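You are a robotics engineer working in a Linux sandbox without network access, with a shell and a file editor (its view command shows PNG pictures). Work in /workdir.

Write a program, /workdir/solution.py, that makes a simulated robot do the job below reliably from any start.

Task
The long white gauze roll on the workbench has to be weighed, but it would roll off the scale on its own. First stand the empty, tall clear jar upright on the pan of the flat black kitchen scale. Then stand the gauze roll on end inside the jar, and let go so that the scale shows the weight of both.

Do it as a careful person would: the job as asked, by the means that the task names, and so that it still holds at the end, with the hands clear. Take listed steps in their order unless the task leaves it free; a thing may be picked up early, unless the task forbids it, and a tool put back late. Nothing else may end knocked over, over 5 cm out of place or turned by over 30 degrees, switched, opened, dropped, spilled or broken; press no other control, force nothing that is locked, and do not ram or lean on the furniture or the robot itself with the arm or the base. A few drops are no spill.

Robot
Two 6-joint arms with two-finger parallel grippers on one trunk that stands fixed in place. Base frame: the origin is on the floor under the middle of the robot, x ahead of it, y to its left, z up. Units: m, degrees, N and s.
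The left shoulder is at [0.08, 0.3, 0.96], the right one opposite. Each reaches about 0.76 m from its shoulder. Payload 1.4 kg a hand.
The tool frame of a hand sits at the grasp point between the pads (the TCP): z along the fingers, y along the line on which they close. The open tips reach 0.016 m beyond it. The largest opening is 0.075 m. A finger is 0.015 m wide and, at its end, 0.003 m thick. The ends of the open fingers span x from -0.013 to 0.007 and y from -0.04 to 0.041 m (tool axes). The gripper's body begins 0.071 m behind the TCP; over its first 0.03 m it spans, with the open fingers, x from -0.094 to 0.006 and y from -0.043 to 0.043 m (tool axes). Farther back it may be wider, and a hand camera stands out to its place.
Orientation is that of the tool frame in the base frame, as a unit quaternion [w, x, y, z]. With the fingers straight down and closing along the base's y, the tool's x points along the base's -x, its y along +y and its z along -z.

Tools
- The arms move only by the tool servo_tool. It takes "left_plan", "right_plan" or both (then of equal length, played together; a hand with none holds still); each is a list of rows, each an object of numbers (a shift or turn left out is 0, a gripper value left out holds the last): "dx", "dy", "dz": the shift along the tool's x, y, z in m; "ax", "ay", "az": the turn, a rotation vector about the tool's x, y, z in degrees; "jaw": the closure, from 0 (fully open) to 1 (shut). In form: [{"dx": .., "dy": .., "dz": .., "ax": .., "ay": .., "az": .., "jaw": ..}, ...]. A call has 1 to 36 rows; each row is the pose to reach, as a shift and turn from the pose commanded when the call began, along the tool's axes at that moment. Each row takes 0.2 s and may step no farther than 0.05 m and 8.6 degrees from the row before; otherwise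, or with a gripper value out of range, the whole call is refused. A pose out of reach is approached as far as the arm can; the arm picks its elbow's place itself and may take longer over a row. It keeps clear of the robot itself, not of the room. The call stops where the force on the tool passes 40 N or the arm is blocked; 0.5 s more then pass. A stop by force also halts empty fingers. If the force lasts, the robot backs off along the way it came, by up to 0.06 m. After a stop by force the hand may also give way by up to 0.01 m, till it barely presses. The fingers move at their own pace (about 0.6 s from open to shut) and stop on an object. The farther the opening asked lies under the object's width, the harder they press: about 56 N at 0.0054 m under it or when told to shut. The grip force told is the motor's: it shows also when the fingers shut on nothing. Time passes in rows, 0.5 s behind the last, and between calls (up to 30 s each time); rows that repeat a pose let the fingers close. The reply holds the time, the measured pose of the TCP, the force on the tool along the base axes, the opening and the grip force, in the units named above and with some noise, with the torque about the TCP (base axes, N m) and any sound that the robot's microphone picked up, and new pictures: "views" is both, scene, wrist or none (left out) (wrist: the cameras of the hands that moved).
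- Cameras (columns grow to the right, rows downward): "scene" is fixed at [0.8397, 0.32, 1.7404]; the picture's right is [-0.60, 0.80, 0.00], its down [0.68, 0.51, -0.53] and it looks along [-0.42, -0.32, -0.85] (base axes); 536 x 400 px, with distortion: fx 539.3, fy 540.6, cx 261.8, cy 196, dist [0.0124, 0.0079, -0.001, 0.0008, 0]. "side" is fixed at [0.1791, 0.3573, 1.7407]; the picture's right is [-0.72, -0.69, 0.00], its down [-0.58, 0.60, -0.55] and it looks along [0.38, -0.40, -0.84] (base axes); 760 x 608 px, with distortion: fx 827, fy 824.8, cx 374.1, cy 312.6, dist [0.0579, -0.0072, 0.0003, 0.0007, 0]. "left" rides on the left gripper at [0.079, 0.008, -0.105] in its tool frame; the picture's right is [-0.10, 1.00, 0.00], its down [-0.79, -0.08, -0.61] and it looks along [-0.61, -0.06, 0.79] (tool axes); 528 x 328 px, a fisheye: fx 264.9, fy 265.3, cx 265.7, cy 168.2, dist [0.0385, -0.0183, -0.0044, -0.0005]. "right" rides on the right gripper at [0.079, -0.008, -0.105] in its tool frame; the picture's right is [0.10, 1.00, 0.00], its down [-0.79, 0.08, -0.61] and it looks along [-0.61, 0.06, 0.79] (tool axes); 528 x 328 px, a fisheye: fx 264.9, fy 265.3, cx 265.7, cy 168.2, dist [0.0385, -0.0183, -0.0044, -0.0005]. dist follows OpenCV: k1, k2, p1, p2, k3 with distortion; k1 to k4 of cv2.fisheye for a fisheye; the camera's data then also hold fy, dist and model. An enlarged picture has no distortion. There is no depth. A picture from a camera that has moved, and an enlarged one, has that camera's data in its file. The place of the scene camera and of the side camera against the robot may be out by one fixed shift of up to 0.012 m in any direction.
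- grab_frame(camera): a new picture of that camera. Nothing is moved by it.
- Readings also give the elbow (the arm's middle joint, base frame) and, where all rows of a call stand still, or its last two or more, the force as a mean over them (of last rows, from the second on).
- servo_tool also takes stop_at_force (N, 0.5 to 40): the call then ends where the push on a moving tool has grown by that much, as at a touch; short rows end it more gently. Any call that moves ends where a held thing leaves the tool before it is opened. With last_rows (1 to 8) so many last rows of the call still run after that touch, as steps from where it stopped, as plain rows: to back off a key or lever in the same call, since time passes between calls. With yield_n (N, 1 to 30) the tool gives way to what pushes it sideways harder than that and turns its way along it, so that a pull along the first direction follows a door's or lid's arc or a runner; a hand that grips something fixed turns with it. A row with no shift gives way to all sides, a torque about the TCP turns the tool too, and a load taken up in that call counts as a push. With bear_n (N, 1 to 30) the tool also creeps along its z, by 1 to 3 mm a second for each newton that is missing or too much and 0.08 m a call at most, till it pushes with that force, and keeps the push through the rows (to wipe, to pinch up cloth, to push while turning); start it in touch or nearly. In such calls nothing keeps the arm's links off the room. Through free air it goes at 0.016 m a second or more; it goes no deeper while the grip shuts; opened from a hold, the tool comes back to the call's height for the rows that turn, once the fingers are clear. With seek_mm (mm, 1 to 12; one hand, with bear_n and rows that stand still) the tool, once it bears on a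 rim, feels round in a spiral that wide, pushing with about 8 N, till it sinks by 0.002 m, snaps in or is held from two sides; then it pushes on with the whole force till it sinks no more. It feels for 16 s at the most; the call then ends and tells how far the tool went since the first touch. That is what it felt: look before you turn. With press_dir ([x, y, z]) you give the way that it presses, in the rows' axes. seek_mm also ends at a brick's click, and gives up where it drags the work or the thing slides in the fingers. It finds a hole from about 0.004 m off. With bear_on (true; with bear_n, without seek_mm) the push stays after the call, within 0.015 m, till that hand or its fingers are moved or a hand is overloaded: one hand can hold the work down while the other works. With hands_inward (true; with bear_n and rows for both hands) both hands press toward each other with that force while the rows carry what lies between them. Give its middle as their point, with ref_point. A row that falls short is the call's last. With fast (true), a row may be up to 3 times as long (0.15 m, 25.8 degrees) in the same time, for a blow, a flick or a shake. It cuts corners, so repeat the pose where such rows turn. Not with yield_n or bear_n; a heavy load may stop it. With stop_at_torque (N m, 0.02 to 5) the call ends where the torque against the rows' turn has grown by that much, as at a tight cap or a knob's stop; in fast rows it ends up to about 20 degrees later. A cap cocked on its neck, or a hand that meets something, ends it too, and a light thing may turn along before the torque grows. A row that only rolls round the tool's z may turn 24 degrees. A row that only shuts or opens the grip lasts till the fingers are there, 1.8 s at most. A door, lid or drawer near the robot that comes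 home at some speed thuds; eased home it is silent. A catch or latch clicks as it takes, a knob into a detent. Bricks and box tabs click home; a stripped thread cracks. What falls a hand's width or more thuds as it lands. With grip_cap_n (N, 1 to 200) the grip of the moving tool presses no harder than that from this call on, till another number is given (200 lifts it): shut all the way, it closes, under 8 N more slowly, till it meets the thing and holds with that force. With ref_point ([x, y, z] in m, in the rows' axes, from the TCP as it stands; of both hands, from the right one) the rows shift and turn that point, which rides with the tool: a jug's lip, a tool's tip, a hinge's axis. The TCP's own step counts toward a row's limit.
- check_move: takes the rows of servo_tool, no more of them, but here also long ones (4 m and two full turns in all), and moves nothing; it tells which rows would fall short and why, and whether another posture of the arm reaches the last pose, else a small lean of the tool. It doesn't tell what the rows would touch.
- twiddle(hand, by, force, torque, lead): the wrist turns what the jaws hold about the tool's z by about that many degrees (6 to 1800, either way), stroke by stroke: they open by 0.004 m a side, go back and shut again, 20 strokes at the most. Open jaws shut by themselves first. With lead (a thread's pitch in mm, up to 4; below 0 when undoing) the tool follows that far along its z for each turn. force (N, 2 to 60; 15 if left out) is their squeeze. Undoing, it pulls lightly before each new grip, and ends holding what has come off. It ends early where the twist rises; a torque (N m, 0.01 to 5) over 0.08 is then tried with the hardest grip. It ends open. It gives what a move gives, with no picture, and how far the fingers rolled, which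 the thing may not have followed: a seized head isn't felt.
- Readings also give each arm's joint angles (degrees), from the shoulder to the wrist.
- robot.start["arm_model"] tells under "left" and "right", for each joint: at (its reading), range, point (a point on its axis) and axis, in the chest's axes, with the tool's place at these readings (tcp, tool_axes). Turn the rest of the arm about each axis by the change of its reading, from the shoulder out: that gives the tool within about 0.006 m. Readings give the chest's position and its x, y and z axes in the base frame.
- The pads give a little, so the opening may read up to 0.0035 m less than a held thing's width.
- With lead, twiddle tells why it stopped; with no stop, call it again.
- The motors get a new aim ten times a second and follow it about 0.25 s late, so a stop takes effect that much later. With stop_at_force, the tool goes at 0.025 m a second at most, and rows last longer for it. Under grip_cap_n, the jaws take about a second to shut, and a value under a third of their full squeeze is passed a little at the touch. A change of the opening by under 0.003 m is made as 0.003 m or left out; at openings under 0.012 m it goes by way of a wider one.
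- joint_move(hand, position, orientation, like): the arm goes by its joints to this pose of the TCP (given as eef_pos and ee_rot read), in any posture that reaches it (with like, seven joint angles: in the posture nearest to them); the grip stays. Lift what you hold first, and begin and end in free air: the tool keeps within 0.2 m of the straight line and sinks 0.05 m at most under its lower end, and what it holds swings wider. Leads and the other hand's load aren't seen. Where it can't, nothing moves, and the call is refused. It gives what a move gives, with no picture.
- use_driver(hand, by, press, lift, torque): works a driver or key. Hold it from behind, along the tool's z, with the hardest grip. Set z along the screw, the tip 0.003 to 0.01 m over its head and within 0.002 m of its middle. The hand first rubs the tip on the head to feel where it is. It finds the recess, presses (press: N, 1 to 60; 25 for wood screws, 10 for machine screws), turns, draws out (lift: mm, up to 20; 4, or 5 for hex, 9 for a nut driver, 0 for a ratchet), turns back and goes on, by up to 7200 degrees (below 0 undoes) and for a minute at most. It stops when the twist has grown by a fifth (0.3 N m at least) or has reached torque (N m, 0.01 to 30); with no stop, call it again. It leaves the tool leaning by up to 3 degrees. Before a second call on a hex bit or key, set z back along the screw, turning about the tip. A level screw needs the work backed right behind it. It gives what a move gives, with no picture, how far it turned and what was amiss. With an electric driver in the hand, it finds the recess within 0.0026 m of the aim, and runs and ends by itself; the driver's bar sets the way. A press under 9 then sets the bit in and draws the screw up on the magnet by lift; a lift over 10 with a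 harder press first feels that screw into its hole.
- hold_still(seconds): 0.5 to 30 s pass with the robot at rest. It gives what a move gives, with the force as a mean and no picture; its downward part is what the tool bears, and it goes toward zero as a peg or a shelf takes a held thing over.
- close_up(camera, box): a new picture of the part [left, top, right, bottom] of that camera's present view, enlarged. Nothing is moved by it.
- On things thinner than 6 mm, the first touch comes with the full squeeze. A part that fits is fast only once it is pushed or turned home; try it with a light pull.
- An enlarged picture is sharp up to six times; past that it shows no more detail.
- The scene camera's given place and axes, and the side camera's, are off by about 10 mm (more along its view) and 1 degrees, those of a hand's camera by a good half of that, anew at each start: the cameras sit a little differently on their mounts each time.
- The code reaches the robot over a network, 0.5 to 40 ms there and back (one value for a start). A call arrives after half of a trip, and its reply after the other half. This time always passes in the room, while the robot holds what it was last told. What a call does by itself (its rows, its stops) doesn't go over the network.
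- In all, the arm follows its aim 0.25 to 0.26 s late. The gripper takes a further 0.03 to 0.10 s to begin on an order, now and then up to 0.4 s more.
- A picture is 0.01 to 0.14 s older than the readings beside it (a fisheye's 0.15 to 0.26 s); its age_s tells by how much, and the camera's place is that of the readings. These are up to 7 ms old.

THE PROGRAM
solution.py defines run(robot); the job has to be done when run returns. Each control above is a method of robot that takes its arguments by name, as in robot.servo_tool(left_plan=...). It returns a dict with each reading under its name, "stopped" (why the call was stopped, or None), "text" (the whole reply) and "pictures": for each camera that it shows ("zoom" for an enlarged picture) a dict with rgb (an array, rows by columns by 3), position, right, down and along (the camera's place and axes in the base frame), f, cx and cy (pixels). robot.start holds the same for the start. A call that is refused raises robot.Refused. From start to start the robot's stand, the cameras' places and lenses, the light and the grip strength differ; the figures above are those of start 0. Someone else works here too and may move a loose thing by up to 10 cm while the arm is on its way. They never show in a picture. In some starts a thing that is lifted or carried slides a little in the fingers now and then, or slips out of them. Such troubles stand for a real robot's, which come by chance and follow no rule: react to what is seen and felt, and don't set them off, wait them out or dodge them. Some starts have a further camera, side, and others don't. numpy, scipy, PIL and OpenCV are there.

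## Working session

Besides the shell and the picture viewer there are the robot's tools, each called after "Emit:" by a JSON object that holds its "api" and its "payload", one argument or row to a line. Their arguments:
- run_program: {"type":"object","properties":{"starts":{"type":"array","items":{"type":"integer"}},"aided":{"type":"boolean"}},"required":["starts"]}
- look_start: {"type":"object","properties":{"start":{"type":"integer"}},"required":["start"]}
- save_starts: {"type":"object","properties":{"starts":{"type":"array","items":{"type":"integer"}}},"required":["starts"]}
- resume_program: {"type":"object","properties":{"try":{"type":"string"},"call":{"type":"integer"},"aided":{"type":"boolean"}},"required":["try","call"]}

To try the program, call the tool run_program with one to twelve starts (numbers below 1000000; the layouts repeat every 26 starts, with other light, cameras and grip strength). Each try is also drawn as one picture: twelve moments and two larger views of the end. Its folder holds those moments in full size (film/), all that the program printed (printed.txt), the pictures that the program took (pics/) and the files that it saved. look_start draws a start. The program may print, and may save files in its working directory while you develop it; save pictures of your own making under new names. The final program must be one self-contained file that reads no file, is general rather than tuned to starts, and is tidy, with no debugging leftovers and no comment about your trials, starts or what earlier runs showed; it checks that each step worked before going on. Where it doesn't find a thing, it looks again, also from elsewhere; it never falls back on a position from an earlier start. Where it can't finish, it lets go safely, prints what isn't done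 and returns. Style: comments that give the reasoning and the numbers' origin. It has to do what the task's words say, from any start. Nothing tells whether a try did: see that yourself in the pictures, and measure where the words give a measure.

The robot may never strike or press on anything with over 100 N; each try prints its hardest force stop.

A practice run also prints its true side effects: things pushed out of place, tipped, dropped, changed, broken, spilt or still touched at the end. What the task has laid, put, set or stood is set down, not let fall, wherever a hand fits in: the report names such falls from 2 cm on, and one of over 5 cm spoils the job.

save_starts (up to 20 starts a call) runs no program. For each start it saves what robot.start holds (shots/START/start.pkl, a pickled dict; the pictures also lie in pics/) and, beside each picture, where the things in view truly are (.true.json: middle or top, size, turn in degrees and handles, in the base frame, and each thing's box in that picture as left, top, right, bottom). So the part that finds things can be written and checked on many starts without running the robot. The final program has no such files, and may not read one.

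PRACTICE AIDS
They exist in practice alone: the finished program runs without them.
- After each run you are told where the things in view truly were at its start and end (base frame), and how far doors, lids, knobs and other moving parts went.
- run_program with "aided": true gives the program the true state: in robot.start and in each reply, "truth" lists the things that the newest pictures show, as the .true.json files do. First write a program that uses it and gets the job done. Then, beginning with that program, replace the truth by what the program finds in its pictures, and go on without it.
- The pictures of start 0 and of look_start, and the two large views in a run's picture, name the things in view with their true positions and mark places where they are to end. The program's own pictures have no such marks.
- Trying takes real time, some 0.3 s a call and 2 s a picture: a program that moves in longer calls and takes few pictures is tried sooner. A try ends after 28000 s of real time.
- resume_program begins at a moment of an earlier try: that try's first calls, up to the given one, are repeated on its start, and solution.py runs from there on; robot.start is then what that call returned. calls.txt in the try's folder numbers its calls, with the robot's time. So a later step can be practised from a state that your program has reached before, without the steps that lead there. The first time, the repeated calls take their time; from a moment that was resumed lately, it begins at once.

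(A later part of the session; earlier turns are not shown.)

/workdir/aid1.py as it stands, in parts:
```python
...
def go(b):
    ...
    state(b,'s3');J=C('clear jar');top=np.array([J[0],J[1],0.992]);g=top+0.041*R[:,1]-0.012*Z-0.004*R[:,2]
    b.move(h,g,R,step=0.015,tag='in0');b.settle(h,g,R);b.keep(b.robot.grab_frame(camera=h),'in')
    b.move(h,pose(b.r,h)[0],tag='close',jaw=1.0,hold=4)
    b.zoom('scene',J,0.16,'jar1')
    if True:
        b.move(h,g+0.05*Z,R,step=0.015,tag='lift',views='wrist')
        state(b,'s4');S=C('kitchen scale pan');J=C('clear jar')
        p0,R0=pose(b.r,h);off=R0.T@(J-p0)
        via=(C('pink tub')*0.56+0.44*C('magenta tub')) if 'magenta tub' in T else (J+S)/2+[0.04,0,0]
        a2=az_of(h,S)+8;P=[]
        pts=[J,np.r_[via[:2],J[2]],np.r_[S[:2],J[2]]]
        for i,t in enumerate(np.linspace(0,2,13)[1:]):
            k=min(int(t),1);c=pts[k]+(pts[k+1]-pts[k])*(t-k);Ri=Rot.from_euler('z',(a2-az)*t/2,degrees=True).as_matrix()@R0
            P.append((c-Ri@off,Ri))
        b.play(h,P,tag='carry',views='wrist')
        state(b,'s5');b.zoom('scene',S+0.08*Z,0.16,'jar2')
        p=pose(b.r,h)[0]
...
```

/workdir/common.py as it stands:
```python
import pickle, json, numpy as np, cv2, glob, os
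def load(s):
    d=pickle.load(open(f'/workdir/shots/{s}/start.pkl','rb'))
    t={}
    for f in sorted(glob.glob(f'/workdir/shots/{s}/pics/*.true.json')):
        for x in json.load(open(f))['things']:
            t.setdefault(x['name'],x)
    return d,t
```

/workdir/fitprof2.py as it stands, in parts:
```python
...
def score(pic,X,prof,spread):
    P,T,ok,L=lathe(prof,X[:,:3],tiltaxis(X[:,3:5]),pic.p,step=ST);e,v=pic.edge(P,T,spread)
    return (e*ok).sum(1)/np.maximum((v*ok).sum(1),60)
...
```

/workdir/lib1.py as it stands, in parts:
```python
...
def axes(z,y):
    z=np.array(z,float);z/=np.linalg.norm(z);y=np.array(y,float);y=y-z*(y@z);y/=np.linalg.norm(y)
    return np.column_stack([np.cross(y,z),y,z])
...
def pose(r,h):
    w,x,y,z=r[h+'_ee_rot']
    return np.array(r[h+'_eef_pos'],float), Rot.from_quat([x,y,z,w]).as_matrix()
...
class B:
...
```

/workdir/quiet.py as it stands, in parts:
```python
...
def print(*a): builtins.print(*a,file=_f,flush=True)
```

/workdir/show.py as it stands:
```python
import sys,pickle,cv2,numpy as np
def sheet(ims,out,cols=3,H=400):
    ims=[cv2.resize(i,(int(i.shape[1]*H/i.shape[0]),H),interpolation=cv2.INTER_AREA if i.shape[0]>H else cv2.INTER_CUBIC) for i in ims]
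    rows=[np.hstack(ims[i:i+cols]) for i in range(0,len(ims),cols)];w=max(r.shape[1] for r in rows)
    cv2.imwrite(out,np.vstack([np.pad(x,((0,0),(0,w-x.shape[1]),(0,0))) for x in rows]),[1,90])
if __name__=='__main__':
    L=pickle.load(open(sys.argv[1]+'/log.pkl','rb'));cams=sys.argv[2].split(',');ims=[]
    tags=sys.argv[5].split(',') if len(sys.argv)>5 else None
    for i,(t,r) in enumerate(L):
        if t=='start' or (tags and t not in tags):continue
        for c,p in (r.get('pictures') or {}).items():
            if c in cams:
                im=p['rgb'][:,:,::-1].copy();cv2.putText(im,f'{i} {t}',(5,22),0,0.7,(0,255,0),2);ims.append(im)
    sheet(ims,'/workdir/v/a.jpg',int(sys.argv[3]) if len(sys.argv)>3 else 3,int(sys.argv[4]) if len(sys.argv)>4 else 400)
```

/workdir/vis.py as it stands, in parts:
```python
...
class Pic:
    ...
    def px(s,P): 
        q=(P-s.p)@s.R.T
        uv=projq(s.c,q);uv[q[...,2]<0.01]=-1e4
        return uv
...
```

View /workdir/v/a.jpg

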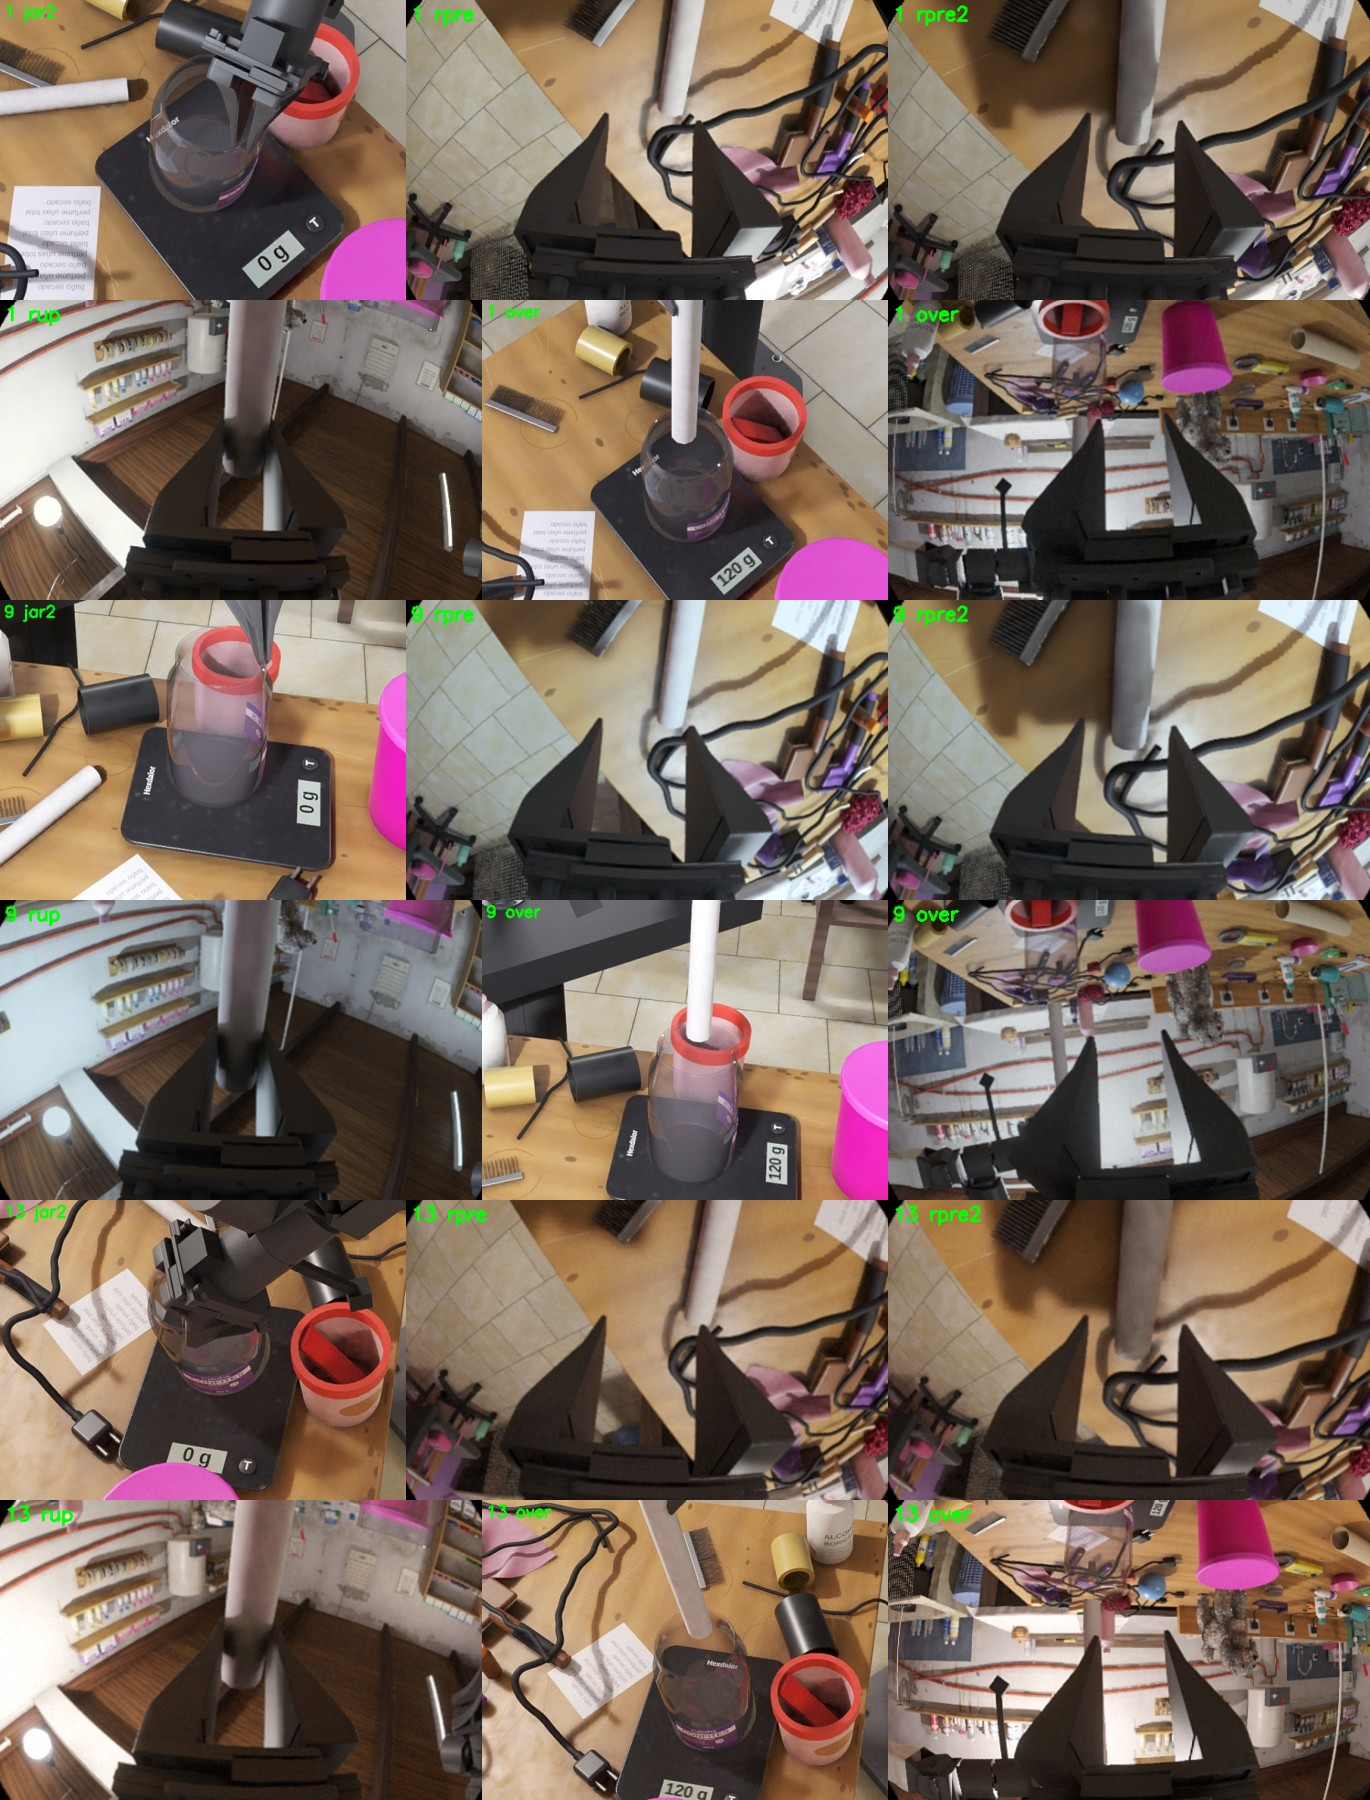

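```bash
cd /workdir && python3 -c "
import pickle,cv2,numpy as np
from lib1 import pose
for s in (2,1,13):
    L=pickle.load(open(f'runs/007_start{s}/log.pkl','rb'))
    for t,r in L:
        for h in ('left','right'):
            if h in r.get('pictures',{}) and 'left_eef_pos' in r:
                p,R=pose(r,h);c=r['pictures'][h];print(s,t,h,(R.T@(c['position']-p)).round(4),(R.T@c['along']).round(3),c['age_s'])
" | awk 'NR<18 || NR%3==0'; python3 - <<'E'
import pickle
L=pickle.load(open('/workdir/runs/007_start1/log.pkl','rb'))
for t,r in L:
    if t in('look1',): print(r['text'][:900]); print({k:{a:b for a,b in v.items() if a!='rgb'} for k,v in r['pictures'].items()})
E
```

```text
2 start left [ 0.0784  0.0075 -0.1053] [-0.608 -0.06   0.792] 0.245
2 start right [ 0.0768 -0.0081 -0.0999] [-0.607  0.059  0.792] 0.219
2 look1 left [ 0.0785  0.0069 -0.1051] [-0.607 -0.059  0.792] 0.228
2 look2 left [ 0.0783  0.007  -0.1055] [-0.608 -0.06   0.792] 0.238
2 pre left [ 0.0787  0.0075 -0.105 ] [-0.609 -0.062  0.791] 0.235
2 lift left [ 0.0785  0.0072 -0.1051] [-0.608 -0.062  0.792] 0.251
2 carry left [ 0.0783  0.0075 -0.1053] [-0.607 -0.062  0.792] 0.251
2 out left [ 0.0787  0.0071 -0.1051] [-0.609 -0.06   0.791] 0.238
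2 away left [ 0.0786  0.0075 -0.1054] [-0.608 -0.061  0.792] 0.231
2 up right [ 0.0771 -0.0079 -0.0998] [-0.608  0.059  0.791] 0.224
2 rpre right [ 0.077  -0.008  -0.1002] [-0.608  0.059  0.792] 0.208
2 rpre2 right [ 0.0767 -0.0079 -0.1   ] [-0.607  0.057  0.793] 0.218
2 rin right [ 0.077  -0.0078 -0.0997] [-0.608  0.059  0.792] 0.208
2 rclose right [ 0.0769 -0.0078 -0.0998] [-0.609  0.059  0.791] 0.207
2 rlift right [ 0.0767 -0.008  -0.1   ] [-0.608  0.059  0.792] 0.207
1 start left [ 0.0806  0.0072 -0.1037] [-0.608 -0.058  0.792] 0.218
1 start right [ 0.08   -0.0082 -0.1041] [-0.611  0.059  0.79 ] 0.208
1 look1 left [ 0.0805  0.0075 -0.1037] [-0.61  -0.061  0.79 ] 0.192
1 lift left [ 0.0805  0.0074 -0.1036] [-0.61  -0.061  0.79 ] 0.204
1 away left [ 0.0807  0.0074 -0.1036] [-0.611 -0.06   0.79 ] 0.205
1 rpre2 right [ 0.0802 -0.0083 -0.1042] [-0.61   0.059  0.79 ] 0.194
1 rlift right [ 0.0803 -0.0082 -0.1037] [-0.61  0.06  0.79] 0.215
1 rdown0 right [ 0.0798 -0.0082 -0.1042] [-0.608  0.06   0.792] 0.223
13 start right [ 0.0803 -0.0081 -0.1039] [-0.609  0.062  0.791] 0.178
13 pre left [ 0.0786  0.0074 -0.1055] [-0.609 -0.059  0.791] 0.204
13 out left [ 0.0785  0.0069 -0.1053] [-0.61  -0.056  0.79 ] 0.18
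13 rpre right [ 0.08   -0.008  -0.1042] [-0.608  0.06   0.792] 0.202
13 rclose right [ 0.0802 -0.0081 -0.1042] [-0.609  0.061  0.791] 0.2
13 rover right [ 0.0802 -0.0085 -0.104 ] [-0.61   0.061  0.79 ] 0.175
clock: 3.0
left_eef_pos: [0.4857, 0.2142, 1.0717]
left_ee_rot: [0.227, 0.095, 0.969, -0.021]
left_contact_force: [-8.3, 1.4, -5.7]
left_moment: [-0.03, -0.1, -0.05]
left_opening: 0.0749
left_gripper_force: 0.1
left_joint angles: [11.4, 27.2, 0.0, 50.2, 76.2, 90.1, 0.2]
left_elbow: [0.198, 0.272, 1.1949]
right_eef_pos: [0.3956, -0.2992, 0.884]
right_ee_rot: [-0.003, -0.005, 1.0, -0.003]
right_contact_force: [0.0, -0.6, -0.7]
right_moment: [-0.01, -0.03, 0.0]
right_opening: 0.0749
right_gripper_force: 0.1
right_joint angles: [0.3, 26.8, 0.0, 93.4, 60.1, 90.4, -0.3]
right_elbow: [0.199, -0.2989, 1.196]
left joints allow a turn about the tool's z of: [120.0, -120.0]
chest position: [-0.0003, -0.0001, 0.9601]
chest axes: [[1.0, 0.0, 0.0], [0.0, 1.0, 0.0], [0.0, 0.0, 1.0]]
{'left': {'position': array([0.3712, 0.2443, 1.1289]), 'right': array([0.2797, 0.9591, 0.0445]), 'down': array([ 0.409 , -0.161 ,  0.8982]), 'along': array([ 0.8686, -0.233 , -0.4373]), 'f': 264.9, 'cx': 265.7, 'cy': 168.2, 'fy': 265.3, 'dist': array([ 0.0385, -0.0183, -0.0044, -0.0005]), 'model': 'fisheye', 'age_s': 0.192}}
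2.65 times; it has an f, cx and cy of its own
{'zoom': {'position': array([0.3712, 0.2443, 1.1289]), 'right': array([0.2798, 0.959 , 0.0444]), 'down': array([ 0.4088, -0.161 ,  0.8983]), 'along': array([ 0.8687, -0.2332, -0.4371]), 'f': 703.0, 'cx': 261.2, 'cy': 431.5, 'age_s': 0.222}}
```

```bash
mkdir -p /workdir/src && cd /workdir && cat > rect.py <<'E'
import pickle,cv2,numpy as np
from vis import Pic
from show import sheet
ims=[]
for s,tag in ((1,'scale0'),(9,'scale0'),(0,'scale0')):
    L=pickle.load(open(f'runs/007_start{s}/log.pkl','rb'))
    T={t['name']:t for t in L[0][1]['truth']}
    r=[r for t,r in L if t==tag][0];p=Pic(r['pictures']['zoom'])
    c=np.array(T['kitchen scale']['centre']);y=np.radians(T['kitchen scale']['yaw'])
    g=np.arange(-300,300)*0.0005;X,Y=np.meshgrid(g,-g)
    P=np.stack([c[0]+X*np.cos(y)-Y*np.sin(y),c[1]+X*np.sin(y)+Y*np.cos(y),X*0+0.838],-1)
    uv=p.px(P).astype(np.float32);im=cv2.remap(p.rgb[:,:,::-1],uv[...,0],uv[...,1],cv2.INTER_CUBIC)
    for k in range(0,600,20): cv2.line(im,(k,0),(k,8),(0,255,0));cv2.line(im,(0,k),(8,k),(0,255,0))
    ims.append(im)
sheet(ims,'v/a.jpg',3,600)
E
python3 rect.py
```

```text
(no output)
```

View /workdir/v/a.jpg

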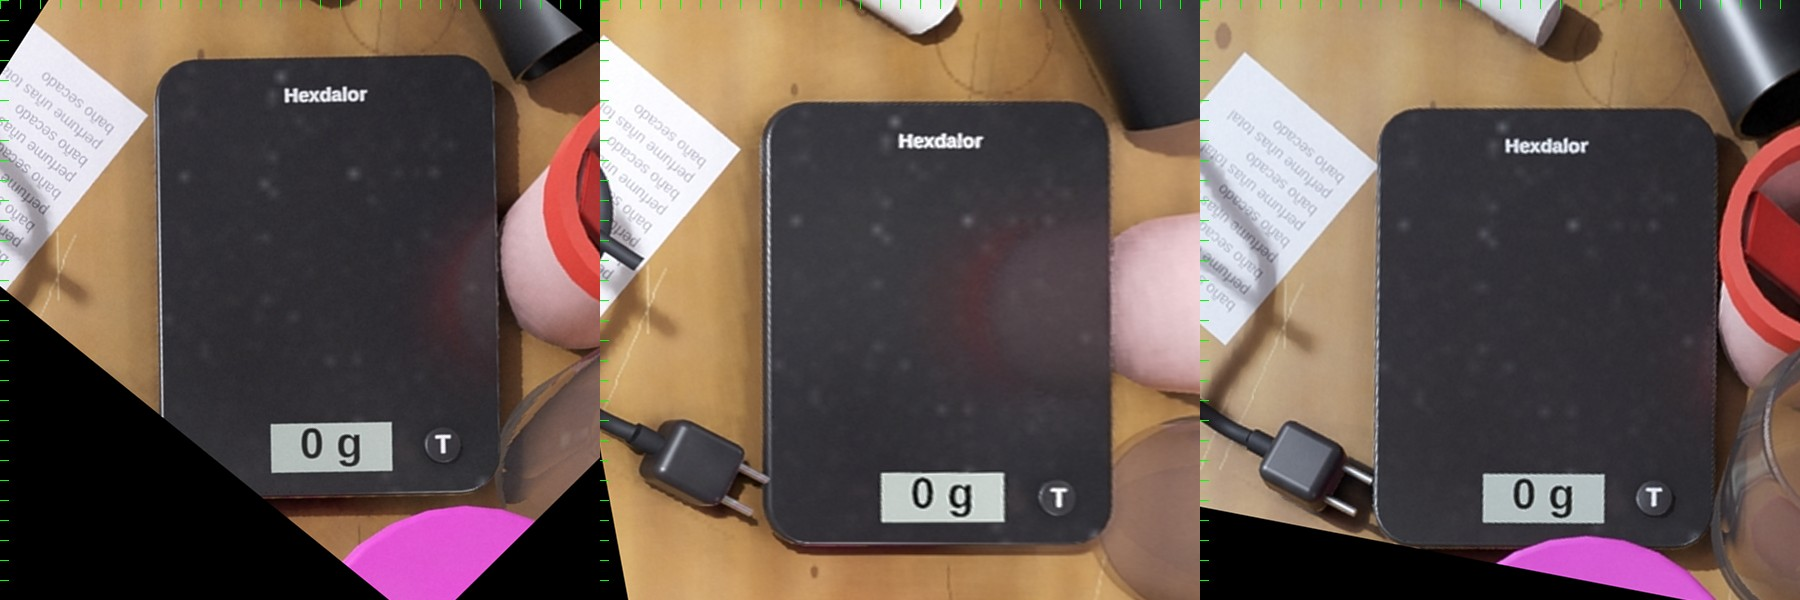

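```bash
cd /workdir && cat > src/p1_see.py <<'E'
"""Weigh the gauze roll: stand the clear jar on the scale's pan, then stand the roll in the jar.
"""
from collections import namedtuple

import cv2
import numpy as np
from scipy.spatial.transform import Rotation

UP = np.array([0.0, 0.0, 1.0])

# Sizes of the things, in metres, as measured on them.
BENCH = 0.82
JAR_HEIGHT, JAR_RADIUS, JAR_NECK = 0.172, 0.052, 0.0435
JAR_PROFILE = ((JAR_NECK, 0.0), (JAR_NECK, 0.0205), (JAR_RADIUS, 0.038), (JAR_RADIUS, 0.166), (0.048, JAR_HEIGHT))
ROLL_LENGTH, ROLL_RADIUS = 0.235, 0.013
SCALE_HALF, SCALE_CORNER, SCALE_TOP = (0.085, 0.11), 0.02, BENCH + 0.018
PAN_SHIFT, PAN_HALF = 0.019, 0.07
Tub = namedtuple("Tub", "name radius top hue")
TUBS = (Tub("pink tub", 0.049, BENCH + 0.104, (1.0, -0.5, -0.5)), Tub("magenta tub", 0.07, BENCH + 0.155, (0.5, -1.0, 0.5)))

Sighting = namedtuple("Sighting", "score place axis")


def unit(v):
    return v / np.linalg.norm(v, axis=-1, keepdims=True)


def heading(angle):
    return np.stack([np.cos(angle), np.sin(angle), np.zeros_like(angle)], -1)


def leaning(slopes):
    return unit(np.concatenate([slopes, np.ones_like(slopes[..., :1])], -1))


class View:
    DIRECTIONS = 24

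    def __init__(self, picture, shift=0.0):
        self.lens = picture
        self.height, self.width = picture["rgb"].shape[:2]
        self.eye = np.array(picture["position"], float) + shift
        self.axes = Rotation.from_matrix([picture["right"], picture["down"], picture["along"]]).as_matrix()
        self.tones = np.log(cv2.GaussianBlur(picture["rgb"].astype(np.float32), (0, 0), 0.9) + 12)
        self.edge_maps = {}

    def pixel(self, points):
        lens = self.lens
        x, y, z = np.moveaxis(((points - self.eye) @ self.axes.T).astype(np.float32), -1, 0)
        z = np.maximum(z, 1e-3)
        k = [float(c) for c in lens.get("dist", ())]
        if lens.get("model") == "fisheye":
            r = np.hypot(x, y) + 1e-9
            t = np.arctan2(r, z)
            s = t * t
            gain = t * (1 + s * (k[0] + s * (k[1] + s * (k[2] + s * k[3])))) / r
            x, y = x * gain, y * gain
        else:
            x, y = x / z, y / z
            if k:
                s = np.minimum(x * x + y * y, 1.0)
                gain = 1 + s * (k[0] + s * (k[1] + s * k[4]))
                x, y = (x * gain + 2 * k[2] * x * y + k[3] * (s + 2 * x * x),
                        y * gain + 2 * k[3] * x * y + k[2] * (s + 2 * y * y))
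        return x * lens["f"] + lens["cx"], y * lens.get("fy", lens["f"]) + lens["cy"]

    def shows(self, u, v):
        return (u >= 1) & (u < self.width - 2) & (v >= 1) & (v < self.height - 2)

    def pixels_for(self, length, place):
        return length * self.lens["f"] / np.linalg.norm(place - self.eye)

    def tone(self, points):
        u, v = self.pixel(points)
        seen = self.shows(u, v)
        return self.tones[((v + 0.5) * seen).astype(int), ((u + 0.5) * seen).astype(int)], seen

    def edge_map(self, blur):
        if 0 not in self.edge_maps:
            gx, gy = cv2.Scharr(self.tones, -1, 1, 0) / 32, cv2.Scharr(self.tones, -1, 0, 1) / 32
            xx, yy, xy = (cv2.GaussianBlur(a.sum(2), (0, 0), 0.6) for a in (gx * gx, gy * gy, gx * gy))
            grain = 6 * np.percentile(xx + yy, 30) + 2e-5
            strength = np.hypot(xx - yy, 2 * xy) / (xx + yy + grain)
            twice = np.arctan2(2 * xy, xx - yy)
            self.edge_maps[0] = [(strength * np.exp(4 * (np.cos(twice - 2 * np.pi * k / self.DIRECTIONS) - 1))).astype(np.float32)
                                 for k in range(self.DIRECTIONS)]
        if blur not in self.edge_maps:
            shrink = max(1, blur // 2)
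            layers = []
            for layer in self.edge_maps[0]:
                small = cv2.resize(layer, None, fx=1 / shrink, fy=1 / shrink, interpolation=cv2.INTER_AREA)
                layers.append(cv2.GaussianBlur(small, (0, 0), blur / shrink)
                              - cv2.GaussianBlur(small, (0, 0), (2 * blur + 3) / shrink))
            self.edge_maps[blur] = np.pad(np.stack(layers), ((0, 0), (0, 2), (0, 2))), shrink
        return self.edge_maps[blur]

    def edge(self, points, tangents, blur, weights=1.0):
        layers, shrink = self.edge_map(blur)
        u, v = self.pixel(points)
        u2, v2 = self.pixel(points + 0.002 * tangents)
        seen = self.shows(u, v)
        k = np.rint((np.arctan2(v2 - v, u2 - u) / np.pi + 0.5) * self.DIRECTIONS).astype(int) % self.DIRECTIONS
        u, v = (np.maximum((c + 0.5) / shrink - 0.5, 0) * seen for c in (u, v))
        j, i = u.astype(int), v.astype(int)
        a, b = u - j, v - i
        rows, columns = layers.shape[1:]
        n, e = (k * rows + i) * columns + j, layers.ravel()
        value = (e[n] * (1 - a) + e[n + 1] * a) * (1 - b) + (e[n + columns] * (1 - a) + e[n + columns + 1] * a) * b
        weights = weights * np.ones_like(value)
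        return (value * seen * weights).sum(-1) / (0.5 * (seen * weights).sum(-1) + 0.5 * weights.sum(-1))


def climb(score, start, widths, rounds=6, tries=160):
    rng = np.random.default_rng(0)
    mean = best = np.array(start, float)
    scatter = np.diag(np.square(widths)) + 1e-14 * np.eye(len(mean))
    for _ in range(rounds):
        guesses = mean + rng.standard_normal((tries, len(mean))) @ np.linalg.cholesky(scatter).T
        guesses[0] = best
        scores = score(guesses)
        elite = guesses[np.argsort(-scores)[:tries // 8]]
        best, mean = elite[0], elite.mean(0)
        scatter = 0.7 * np.cov(elite.T, bias=True) + 0.3 * scatter
    return scores.max(), best


def grid(*spans):
    ticks = [np.arange(low, high + 1e-9, step) for low, high, step in spans]
    return np.stack(np.meshgrid(*ticks, indexing="ij"), -1).reshape(-1, len(spans))


def peaks(score, guesses, apart, count):
    scores = np.concatenate([score(guesses[i:i + 4000]) for i in range(0, len(guesses), 4000)])
    found = []
    for _ in range(count):
        found.append(guesses[scores.argmax()])
        scores[(np.abs(guesses - found[-1]) <= apart).all(1)] = -np.inf
    return found


def blur_for(view, length, place):
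    return int(2 ** np.clip(np.round(np.log2(view.pixels_for(length, place))), 0, 4))


def jar_outline(top, axis, eye):
    sight = eye - top
    above = (sight * axis).sum(-1, keepdims=True)
    level = sight - above * axis
    away = np.linalg.norm(level, axis=-1, keepdims=True)
    frame = np.stack([level / away, np.cross(axis, level / away), axis], 1)
    radius, height, slope = [], [], []
    for (r0, d0), (r1, d1), count in zip(JAR_PROFILE, JAR_PROFILE[1:], (4, 5, 22, 1)):
        t = (np.arange(count) + 0.5) / count
        radius += list(r0 + (r1 - r0) * t)
        height += list(-d0 - (d1 - d0) * t)
        slope += [(r0 - r1) / (d1 - d0)] * count
    radius, height, slope = np.array(radius), np.array(height), np.array(slope)
    cos = (radius + slope * (above - height)) / away
    grazed = np.abs(cos) < 1
    flank = np.arccos(np.clip(cos, -1, 1))
    one = np.ones_like(away)
    rim, foot = np.linspace(0, 2 * np.pi, 44, endpoint=False) * one, np.linspace(-1.2, 1.2, 14) * one
    angle = np.hstack([rim, foot, flank, -flank])
    r = np.r_[[JAR_NECK] * 44, [JAR_PROFILE[-1][0]] * 14, radius, radius]
    h = np.r_[[0] * 44, [-JAR_HEIGHT] * 14, height, height]
    ring = np.arange(len(r)) < 58
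    k = np.r_[[0] * 58, slope, slope]
    c, s = np.cos(angle), np.sin(angle)
    points = np.stack([r * c, r * s, h * one], -1)
    tangents = np.stack([np.where(ring, -s, k * c), np.where(ring, c, k * s), ~ring * one], -1)
    return top[:, None] + points @ frame, tangents @ frame, np.hstack([ring[:58] * one, grazed, grazed])


def jar_score(view, poses, blur):
    points, tangents, weights = jar_outline(poses[:, :3], leaning(poses[:, 3:]), view.eye)
    return view.edge(points, tangents, blur, weights)


def scale_face():
    (a, b), r = SCALE_HALF, SCALE_CORNER
    points, tangents = [], []
    for side in (1, -1):
        for t in np.linspace(-1, 1, 8):
            points += [(side * a, t * (b - r)), (t * (a - r), side * b)]
            tangents += [(0, 1), (1, 0)]
        for end in (1, -1):
            points.append((side * (a - 0.29 * r), end * (b - 0.29 * r)))
            tangents.append((side * 0.7, -end * 0.7))
        for t in (-0.02, 0.0, 0.02):
            points.append((t, -0.0865 + side * 0.012))
            tangents.append((1, 0))
        points.append((side * 0.0305, -0.0865))
        tangents.append((0, 1))
    return np.array(points), np.array(tangents)


SCALE_EDGES, SCALE_TANGENTS = scale_face()
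SCALE_DARK = np.array([(x, y) for x in (-0.06, -0.025, 0.025, 0.06) for y in (-0.055, 0.01, 0.075)])
SCALE_LIGHT = np.array([(-0.025, -0.0865), (0.025, -0.0865), (-0.018, -0.081), (0.018, -0.092), (-0.01, 0.091), (0.01, 0.091)])


def scale_score(view, poses, blur):
    frame = np.stack([heading(poses[:, 3] - np.pi / 2), heading(poses[:, 3])], 1)
    middle = poses[:, None, :3]
    edges = view.edge(middle + SCALE_EDGES @ frame, SCALE_TANGENTS @ frame, blur)
    dark, dark_seen = view.tone(middle + SCALE_DARK @ frame)
    light, light_seen = view.tone(middle + SCALE_LIGHT @ frame)
    grey = (np.clip(1.5 - np.ptp(dark, axis=-1) / 0.25, 0, 1) * dark_seen).mean(1)
    level = np.median(dark[..., 1], axis=1)[:, None]
    even = (np.clip(1.5 - np.abs(dark[..., 1] - level) / 0.25, 0, 1) * dark_seen).mean(1)
    marks = (np.clip((light[..., 1] - level) / 0.6, 0, 1) * light_seen).mean(1)
    return (edges + 0.08 * marks) * np.minimum(1, 0.3 + grey * even)


def tub_score(view, poses, blur, tub):
    ring = heading(np.linspace(0, 2 * np.pi, 32, endpoint=False))
    edges = view.edge(poses[:, None] + tub.radius * ring, np.cross(UP, ring), blur)
    tone, seen = view.tone(poses[:, None] + (tub.radius - 0.004) * ring)
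    coloured = (np.clip((tone @ tub.hue - 0.2) / 0.3, 0, 1) * seen).sum(1) / (0.5 * seen.sum(1) + 16)
    return edges * coloured


def roll_score(view, middles, axes, blur):
    middle, axis = middles[:, None], axes[:, None]
    across = unit(np.cross(axis, view.eye - middle))
    front = np.cross(across, axis)
    line = middle + np.linspace(-0.47, 0.47, 12)[:, None] * ROLL_LENGTH * axis
    points, tangents = [line + ROLL_RADIUS * across, line - ROLL_RADIUS * across], [axis + 0 * line] * 2
    arc = np.linspace(-0.8, 0.8, 4)[:, None]
    for side in (1, -1):
        end = middle + side * ROLL_LENGTH / 2 * axis
        bulge = -front * np.sign(((view.eye - end) * axis).sum(-1, keepdims=True) * side)
        points.append(end + ROLL_RADIUS * (np.sin(arc) * across + np.cos(arc) * bulge))
        tangents.append(np.cos(arc) * across - np.sin(arc) * bulge)
    edges = view.edge(np.concatenate(points, 1), np.concatenate(tangents, 1), blur)
    inside, seen = view.tone(line)
    white = np.clip(1.6 - np.ptp(inside, axis=-1) / 0.3, 0, 1)
    lighter = np.minimum(*(np.clip((inside[..., 2] - view.tone(line + side * 2 * ROLL_RADIUS * across)[0][..., 2]) / 0.25, 0, 1) for side in (1, -1)))
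    return edges * (0.4 + 0.6 * (white * (0.5 + 0.5 * lighter) * seen).sum(1) / np.maximum(seen.sum(1), 1))
E
cat > t_see.py <<'E'
import sys,time
sys.path.insert(0,'src')
from p1_see import *
from common import load
def refine(score,view,seeds,widths,lengths=(0.004,0.0015)):
    out=[]
    for x in seeds:
        w=np.array(widths,float)
        for l in lengths:
            b=blur_for(view,l,x[:3]);v,x=climb(lambda X:score(X,b),x,w,rounds=4,tries=96);w=w/2.5
        out.append((v,x))
    return sorted(out,key=lambda o:-o[0])
mid=np.array([0.55,0,0.85])
def fjar(v):
    f=lambda X,b:jar_score(v,X,b)
    seeds=peaks(lambda X:f(X,blur_for(v,0.003,mid)),grid((0.35,0.85,0.005),(-0.25,0.45,0.005),(0.992,0.992,1),(0,0,1),(0,0,1)),0.02,6)
    return refine(f,v,seeds,[.004,.004,.004,.01,.01],(0.003,0.0015))
def fscale(v):
    f=lambda X,b:scale_score(v,X,b)
    seeds=peaks(lambda X:f(X,blur_for(v,0.007,mid)),grid((0.4,0.8,0.012),(-0.25,0.3,0.012),(0.838,0.838,1),(0,6.2,0.105)),[.03,.03,1,.3],6)
    return refine(f,v,seeds,[.006,.006,.003,.05])
def ftub(v,tub):
    f=lambda X,b:tub_score(v,X,b,tub)
    seeds=peaks(lambda X:f(X,blur_for(v,0.004,mid)),grid((0.3,0.95,0.005),(-0.25,0.5,0.005),(tub.top,tub.top,1)),0.02,3)
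    return refine(f,v,seeds,[.004,.004,.001])
def froll(v):
    f=lambda X,b:roll_score(v,X[:,:3],heading(X[:,3]),b)
    seeds=peaks(lambda X:f(X,blur_for(v,0.004,mid)),grid((0.3,0.8,0.008),(-0.5,0.25,0.012),(0.833,0.833,1),(0,3.13,0.07)),[.03,.03,1,.3],6)
    return refine(f,v,seeds,[.006,.006,.002,.03])
if __name__=='__main__':
  for s in range(int(sys.argv[1]),int(sys.argv[2])):
    d,t=load(s)
    for cam in sys.argv[3].split(','):
        v=View(d['pictures'][cam]);line=f'{s:2d} {cam:5s}'
        for name,f in (('clear jar',fjar),('kitchen scale',fscale),('pink tub',lambda v:ftub(v,TUBS[0])),('magenta tub',lambda v:ftub(v,TUBS[1])),('gauze roll',froll)):
            t0=time.time();o=f(v);c=np.array(t[name]['centre']) if name in t else np.zeros(3)
            e=(o[0][1][:2]-c[:2])*1000
            other=[a for a,x in o if np.linalg.norm(x[:2]-o[0][1][:2])>0.02 or (name=='kitchen scale' and np.cos(x[3]-o[0][1][3])<0)]
            ey=''
            if name=='kitchen scale': ey='%4.0f'%((np.degrees(o[0][1][3])-90-t[name]['yaw']+180)%360-180)
            if name=='gauze roll': ey='%4.0f'%((np.degrees(o[0][1][3])-t[name]['yaw']+90)%180-90)
            line+=f' | {o[0][0]:.2f}/{(other or [0])[0]:.2f} {e[0]:4.0f} {e[1]:4.0f}{ey} {time.time()-t0:.1f}s'
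        print(line,flush=True)
E
export OMP_NUM_THREADS=1; python3 t_see.py 0 20 scene > o1.txt & OMP_NUM_THREADS=1 python3 t_see.py 20 40 scene > o2.txt; wait; cat o1.txt o2.txt
```

```text
 0 scene | 0.23/0.18   -9   21 0.6s | 0.48/0.34  -10   23  -1 0.7s | 0.31/0.08  -15   22 0.1s | 0.09/0.03   -6   20 0.1s | 0.36/0.27   -8   20   1 1.4s
 1 scene | 0.17/0.17 -237 -166 0.5s | 0.43/0.28  -22   -1   0 0.7s | 0.33/0.08  -27   -2 0.1s | 0.18/0.02  -21    1 0.1s | 0.37/0.27  -15   -3   1 1.3s
 2 scene | 0.20/0.18  -14  -23 0.5s | 0.36/0.21  -14  -20  -0 0.7s | 0.28/0.09  -19  -24 0.1s | 0.40/0.04  681  229 0.1s | 0.38/0.31  -13  -28  -0 1.4sTraceback (most recent call last):
  File "/workdir/t_see.py", line 40, in <module>
    if name=='kitchen scale': ey='%4.0f'%((np.degrees(o[0][1][3])-90-t[name]['yaw']+180)%360-180)
                                                                     ~^^^^^^
KeyError: 'kitchen scale'
Traceback (most recent call last):
  File "/workdir/t_see.py", line 40, in <module>
    if name=='kitchen scale': ey='%4.0f'%((np.degrees(o[0][1][3])-90-t[name]['yaw']+180)%360-180)
                                                                     ~^^^^^^
KeyError: 'kitchen scale'
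```

```bash
cd /workdir && cat >> common.py <<'E'
_ref=None
def full(t):
    """fill in things that the truth leaves out, through the rigid shift of the layout"""
    global _ref
    if _ref is None:_ref=load(0)[1]
    n=[k for k in t if k in _ref and 'centre' in t[k] and 'flex' not in k]
    A=np.array([_ref[k]['centre'][:2] for k in n])@[1,1j];B=np.array([t[k]['centre'][:2] for k in n])@[1,1j]
    r=((B-B.mean())*np.conj(A-A.mean())).sum();r/=abs(r);t=dict(t)
    for k,x in _ref.items():
        if k not in t:
            key='centre' if 'centre' in x else 'top';z=(x[key][0]+1j*x[key][1]-A.mean())*r+B.mean()
            t[k]=dict(x,**{key:[z.real,z.imag,x[key][2]]},yaw=x.get('yaw',0)+np.degrees(np.angle(r)))
    return t
E
sed -i 's/from common import load/from common import load,full/; s/d,t=load(s)$/d,t=load(s);t=full(t)/' t_see.py
export OMP_NUM_THREADS=1; python3 t_see.py 0 20 scene > o1.txt & OMP_NUM_THREADS=1 python3 t_see.py 20 40 scene > o2.txt; wait; cat o1.txt o2.txt | sed 's/ [0-9].[0-9]s//g'
```

```text
 0 scene | 0.23/0.18   -9   21 | 0.48/0.34  -10   23  -1 | 0.31/0.08  -15   22 | 0.09/0.03   -6   20 | 0.36/0.27   -8   20   1
 1 scene | 0.17/0.17 -237 -166 | 0.43/0.28  -22   -1   0 | 0.33/0.08  -27   -2 | 0.18/0.02  -21    1 | 0.37/0.27  -15   -3   1
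 2 scene | 0.20/0.18  -14  -23 | 0.36/0.21  -14  -20  -0 | 0.28/0.09  -19  -24 | 0.40/0.04  -12  -20 | 0.38/0.31  -13  -28  -0
 3 scene | 0.19/0.16  -26   15 | 0.44/0.30  -23   11  -0 | 0.30/0.09  -27   13 | 0.37/0.03  -19    9 | 0.34/0.26  -22    8   1
 4 scene | 0.24/0.20  -34  -87 | 0.37/0.30   17  -30   2 | 0.34/0.14   13  -26 | 0.44/0.04   19  -23 | 0.38/0.26   20  -35  -0
 5 scene | 0.20/0.20    8   15 | 0.43/0.30    7   16  -2 | 0.30/0.14    7   20 | 0.10/0.02   12   13 | 0.36/0.28    7   19  -1
 6 scene | 0.21/0.20   -5   -9 | 0.38/0.25   -8   -5  -1 | 0.35/0.15   -4  -13 | 0.44/0.07   -3   -6 | 0.37/0.25   -6  -11   1
 7 scene | 0.16/0.16 -200 -263 | 0.33/0.23   25   -3  -0 | 0.22/0.12   15   -7 | 0.19/0.02   23   -1 | 0.39/0.31   28  -24   0
 8 scene | 0.18/0.16  -69  -51 | 0.36/0.20   -8   -5  -0 | 0.29/0.10   -6  -13 | 0.36/0.04   -5   -2 | 0.37/0.28   -5  -22   0
 9 scene | 0.18/0.17  -12   24 | 0.50/0.37  -10   22  -0 | 0.37/0.33  -15   28 | 0.40/0.05   -4   19 | 0.37/0.23  -11   20  -0
10 scene | 0.17/0.16  -82  -26 | 0.29/0.20  -21   17   1 | 0.27/0.09  -21   15 | 0.27/0.03  -18   22 | 0.35/0.27  -17   18   0
11 scene | 0.20/0.18   -8  -22 | 0.38/0.21   -7  -21  -1 | 0.29/0.11   -4  -24 | 0.41/0.04   -4  -14 | 0.38/0.29   -5  -30   0
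12 scene | 0.19/0.18   -9  -21 | 0.34/0.27   -2  -29   2 | 0.35/0.23  -10  -23 | 0.22/0.02   -2  -19 | 0.36/0.29   -2  -43  -0
13 scene | 0.20/0.19  -69  -72 | 0.40/0.25  -18  -12   0 | 0.30/0.10  -22  -17 | 0.29/0.01  -13   -8 | 0.38/0.30  -16  -25  -0
14 scene | 0.16/0.15  -19    5 | 0.50/0.35  -15   -3  -0 | 0.37/0.20  -17   -1 | 0.44/0.06   -6   -8 | 0.38/0.26  -14   -4   1
15 scene | 0.20/0.16    0    6 | 0.39/0.30    0    4  -1 | 0.28/0.14   -7    6 | 0.16/0.01    3   -0 | 0.39/0.27   -6   -2  -1
16 scene | 0.17/0.17  -17  -45 | 0.35/0.27   15   16  -1 | 0.26/0.06   15   20 | 0.06/0.02   18   17 | 0.34/0.27   21   16  -0
17 scene | 0.17/0.17   -2  -29 | 0.34/0.21   -1  -29   0 | 0.30/0.11    1  -28 | 0.39/0.04   -3  -21 | 0.37/0.28   -1  -41  -1
18 scene | 0.21/0.14   -1   -8 | 0.33/0.21   -0   -8  -1 | 0.23/0.13   -7  -12 | 0.22/0.02    3   -8 | 0.38/0.30   -1  -17   0
19 scene | 0.15/0.15   -9  -12 | 0.38/0.29   -0  -23  -0 | 0.32/0.09   -6  -20 | 0.27/0.02    3  -17 | 0.31/0.26  -14  -25  -2
20 scene | 0.24/0.22  -78  -49 | 0.34/0.30  -32   -2   0 | 0.37/0.17  -33   -2 | 0.47/0.05  -23    2 | 0.36/0.26  -32   -8   0
21 scene | 0.16/0.11   -1    3 | 0.32/0.22    4    5   1 | 0.30/0.17    5    6 | 0.13/0.02    9    4 | 0.35/0.26   10    7   0
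22 scene | 0.18/0.18    0  -12 | 0.33/0.23    2   -8   0 | 0.26/0.11   -0   -9 | 0.19/0.02    2   -4 | 0.35/0.28    7   -7   1
23 scene | 0.15/0.14  -20  -54 | 0.31/0.22   10   17   0 | 0.30/0.24   -0   16 | 0.14/0.03    9   15 | 0.37/0.25   11   13   0
24 scene | 0.21/0.20    8    7 | 0.46/0.31   10    8  -1 | 0.27/0.09    6   12 | 0.06/0.01   13    7 | 0.39/0.25    8    7  -1
25 scene | 0.19/0.17  -50  -72 | 0.45/0.31  -12    2   1 | 0.37/0.11  -18    5 | 0.15/0.02   -7    5 | 0.40/0.31  -13   -3  -0
26 scene | 0.18/0.14  -30  -84 | 0.38/0.24   -0    9  -2 | 0.31/0.09    1    9 | 0.12/0.02    5    5 | 0.40/0.26    6   11  -0
27 scene | 0.20/0.20  -24  -93 | 0.38/0.23    4  -25   0 | 0.30/0.07    4  -21 | 0.14/0.03    5  -21 | 0.38/0.27    7  -26  -0
28 scene | 0.22/0.17    1   -3 | 0.36/0.29    1  -13   0 | 0.28/0.24  -10  -13 | 0.20/0.02   -1  -11 | 0.37/0.28    1  -24  -1
29 scene | 0.20/0.13  -16 -108 | 0.46/0.34  -14    6   0 | 0.37/0.20  -17    9 | 0.42/0.06   -9    3 | 0.31/0.19  -10    4   1
30 scene | 0.18/0.16  -41  -89 | 0.49/0.34  -14   12   0 | 0.39/0.30  -23   20 | 0.37/0.05  -11   12 | 0.34/0.20  -20   10   0
31 scene | 0.19/0.18  -30  -71 | 0.42/0.30    8   -6  -0 | 0.32/0.12    4   -2 | 0.13/0.02    8   -2 | 0.37/0.27   14   -8   0
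32 scene | 0.25/0.22  -64  -80 | 0.37/0.30  -14  -29   0 | 0.36/0.18  -18  -28 | 0.45/0.04   -9  -23 | 0.38/0.27  -11  -36   1
33 scene | 0.13/0.10  166 -278 | 0.34/0.21   -2   -4  -1 | 0.16/0.06    3   -1 | 0.25/0.02   -4    1 | 0.37/0.25    1   -3  -0
34 scene | 0.18/0.12  -82  -72 | 0.17/0.13   16  -36  -1 | 0.37/0.17   19  -42 | 0.44/0.04   27  -35 | 0.22/0.13   22  -70   1
35 scene | 0.20/0.20   45   50 | 0.33/0.24    2    3  -1 | 0.30/0.09    1    2 | 0.17/0.02    7    8 | 0.36/0.30    4    6  -1
36 scene | 0.16/0.16   -4   -2 | 0.41/0.28    5   -5   1 | 0.31/0.10    2   -1 | 0.15/0.02    6    1 | 0.39/0.27    8   -7  -0
37 scene | 0.18/0.18    4  -10 | 0.51/0.37   11  -15  -0 | 0.37/0.32    1   -8 | 0.42/0.07   12  -12 | 0.40/0.25    8  -19  -0
38 scene | 0.20/0.20  -50  -61 | 0.43/0.28    4    1  -1 | 0.27/0.11   -2    1 | 0.14/0.02    6    4 | 0.41/0.31    4   -2  -1
39 scene | 0.18/0.17  -31  -97 | 0.38/0.25    5   -3   0 | 0.29/0.11   -0   -2 | 0.19/0.02    7   -1 | 0.37/0.28    7   -6  -0
```

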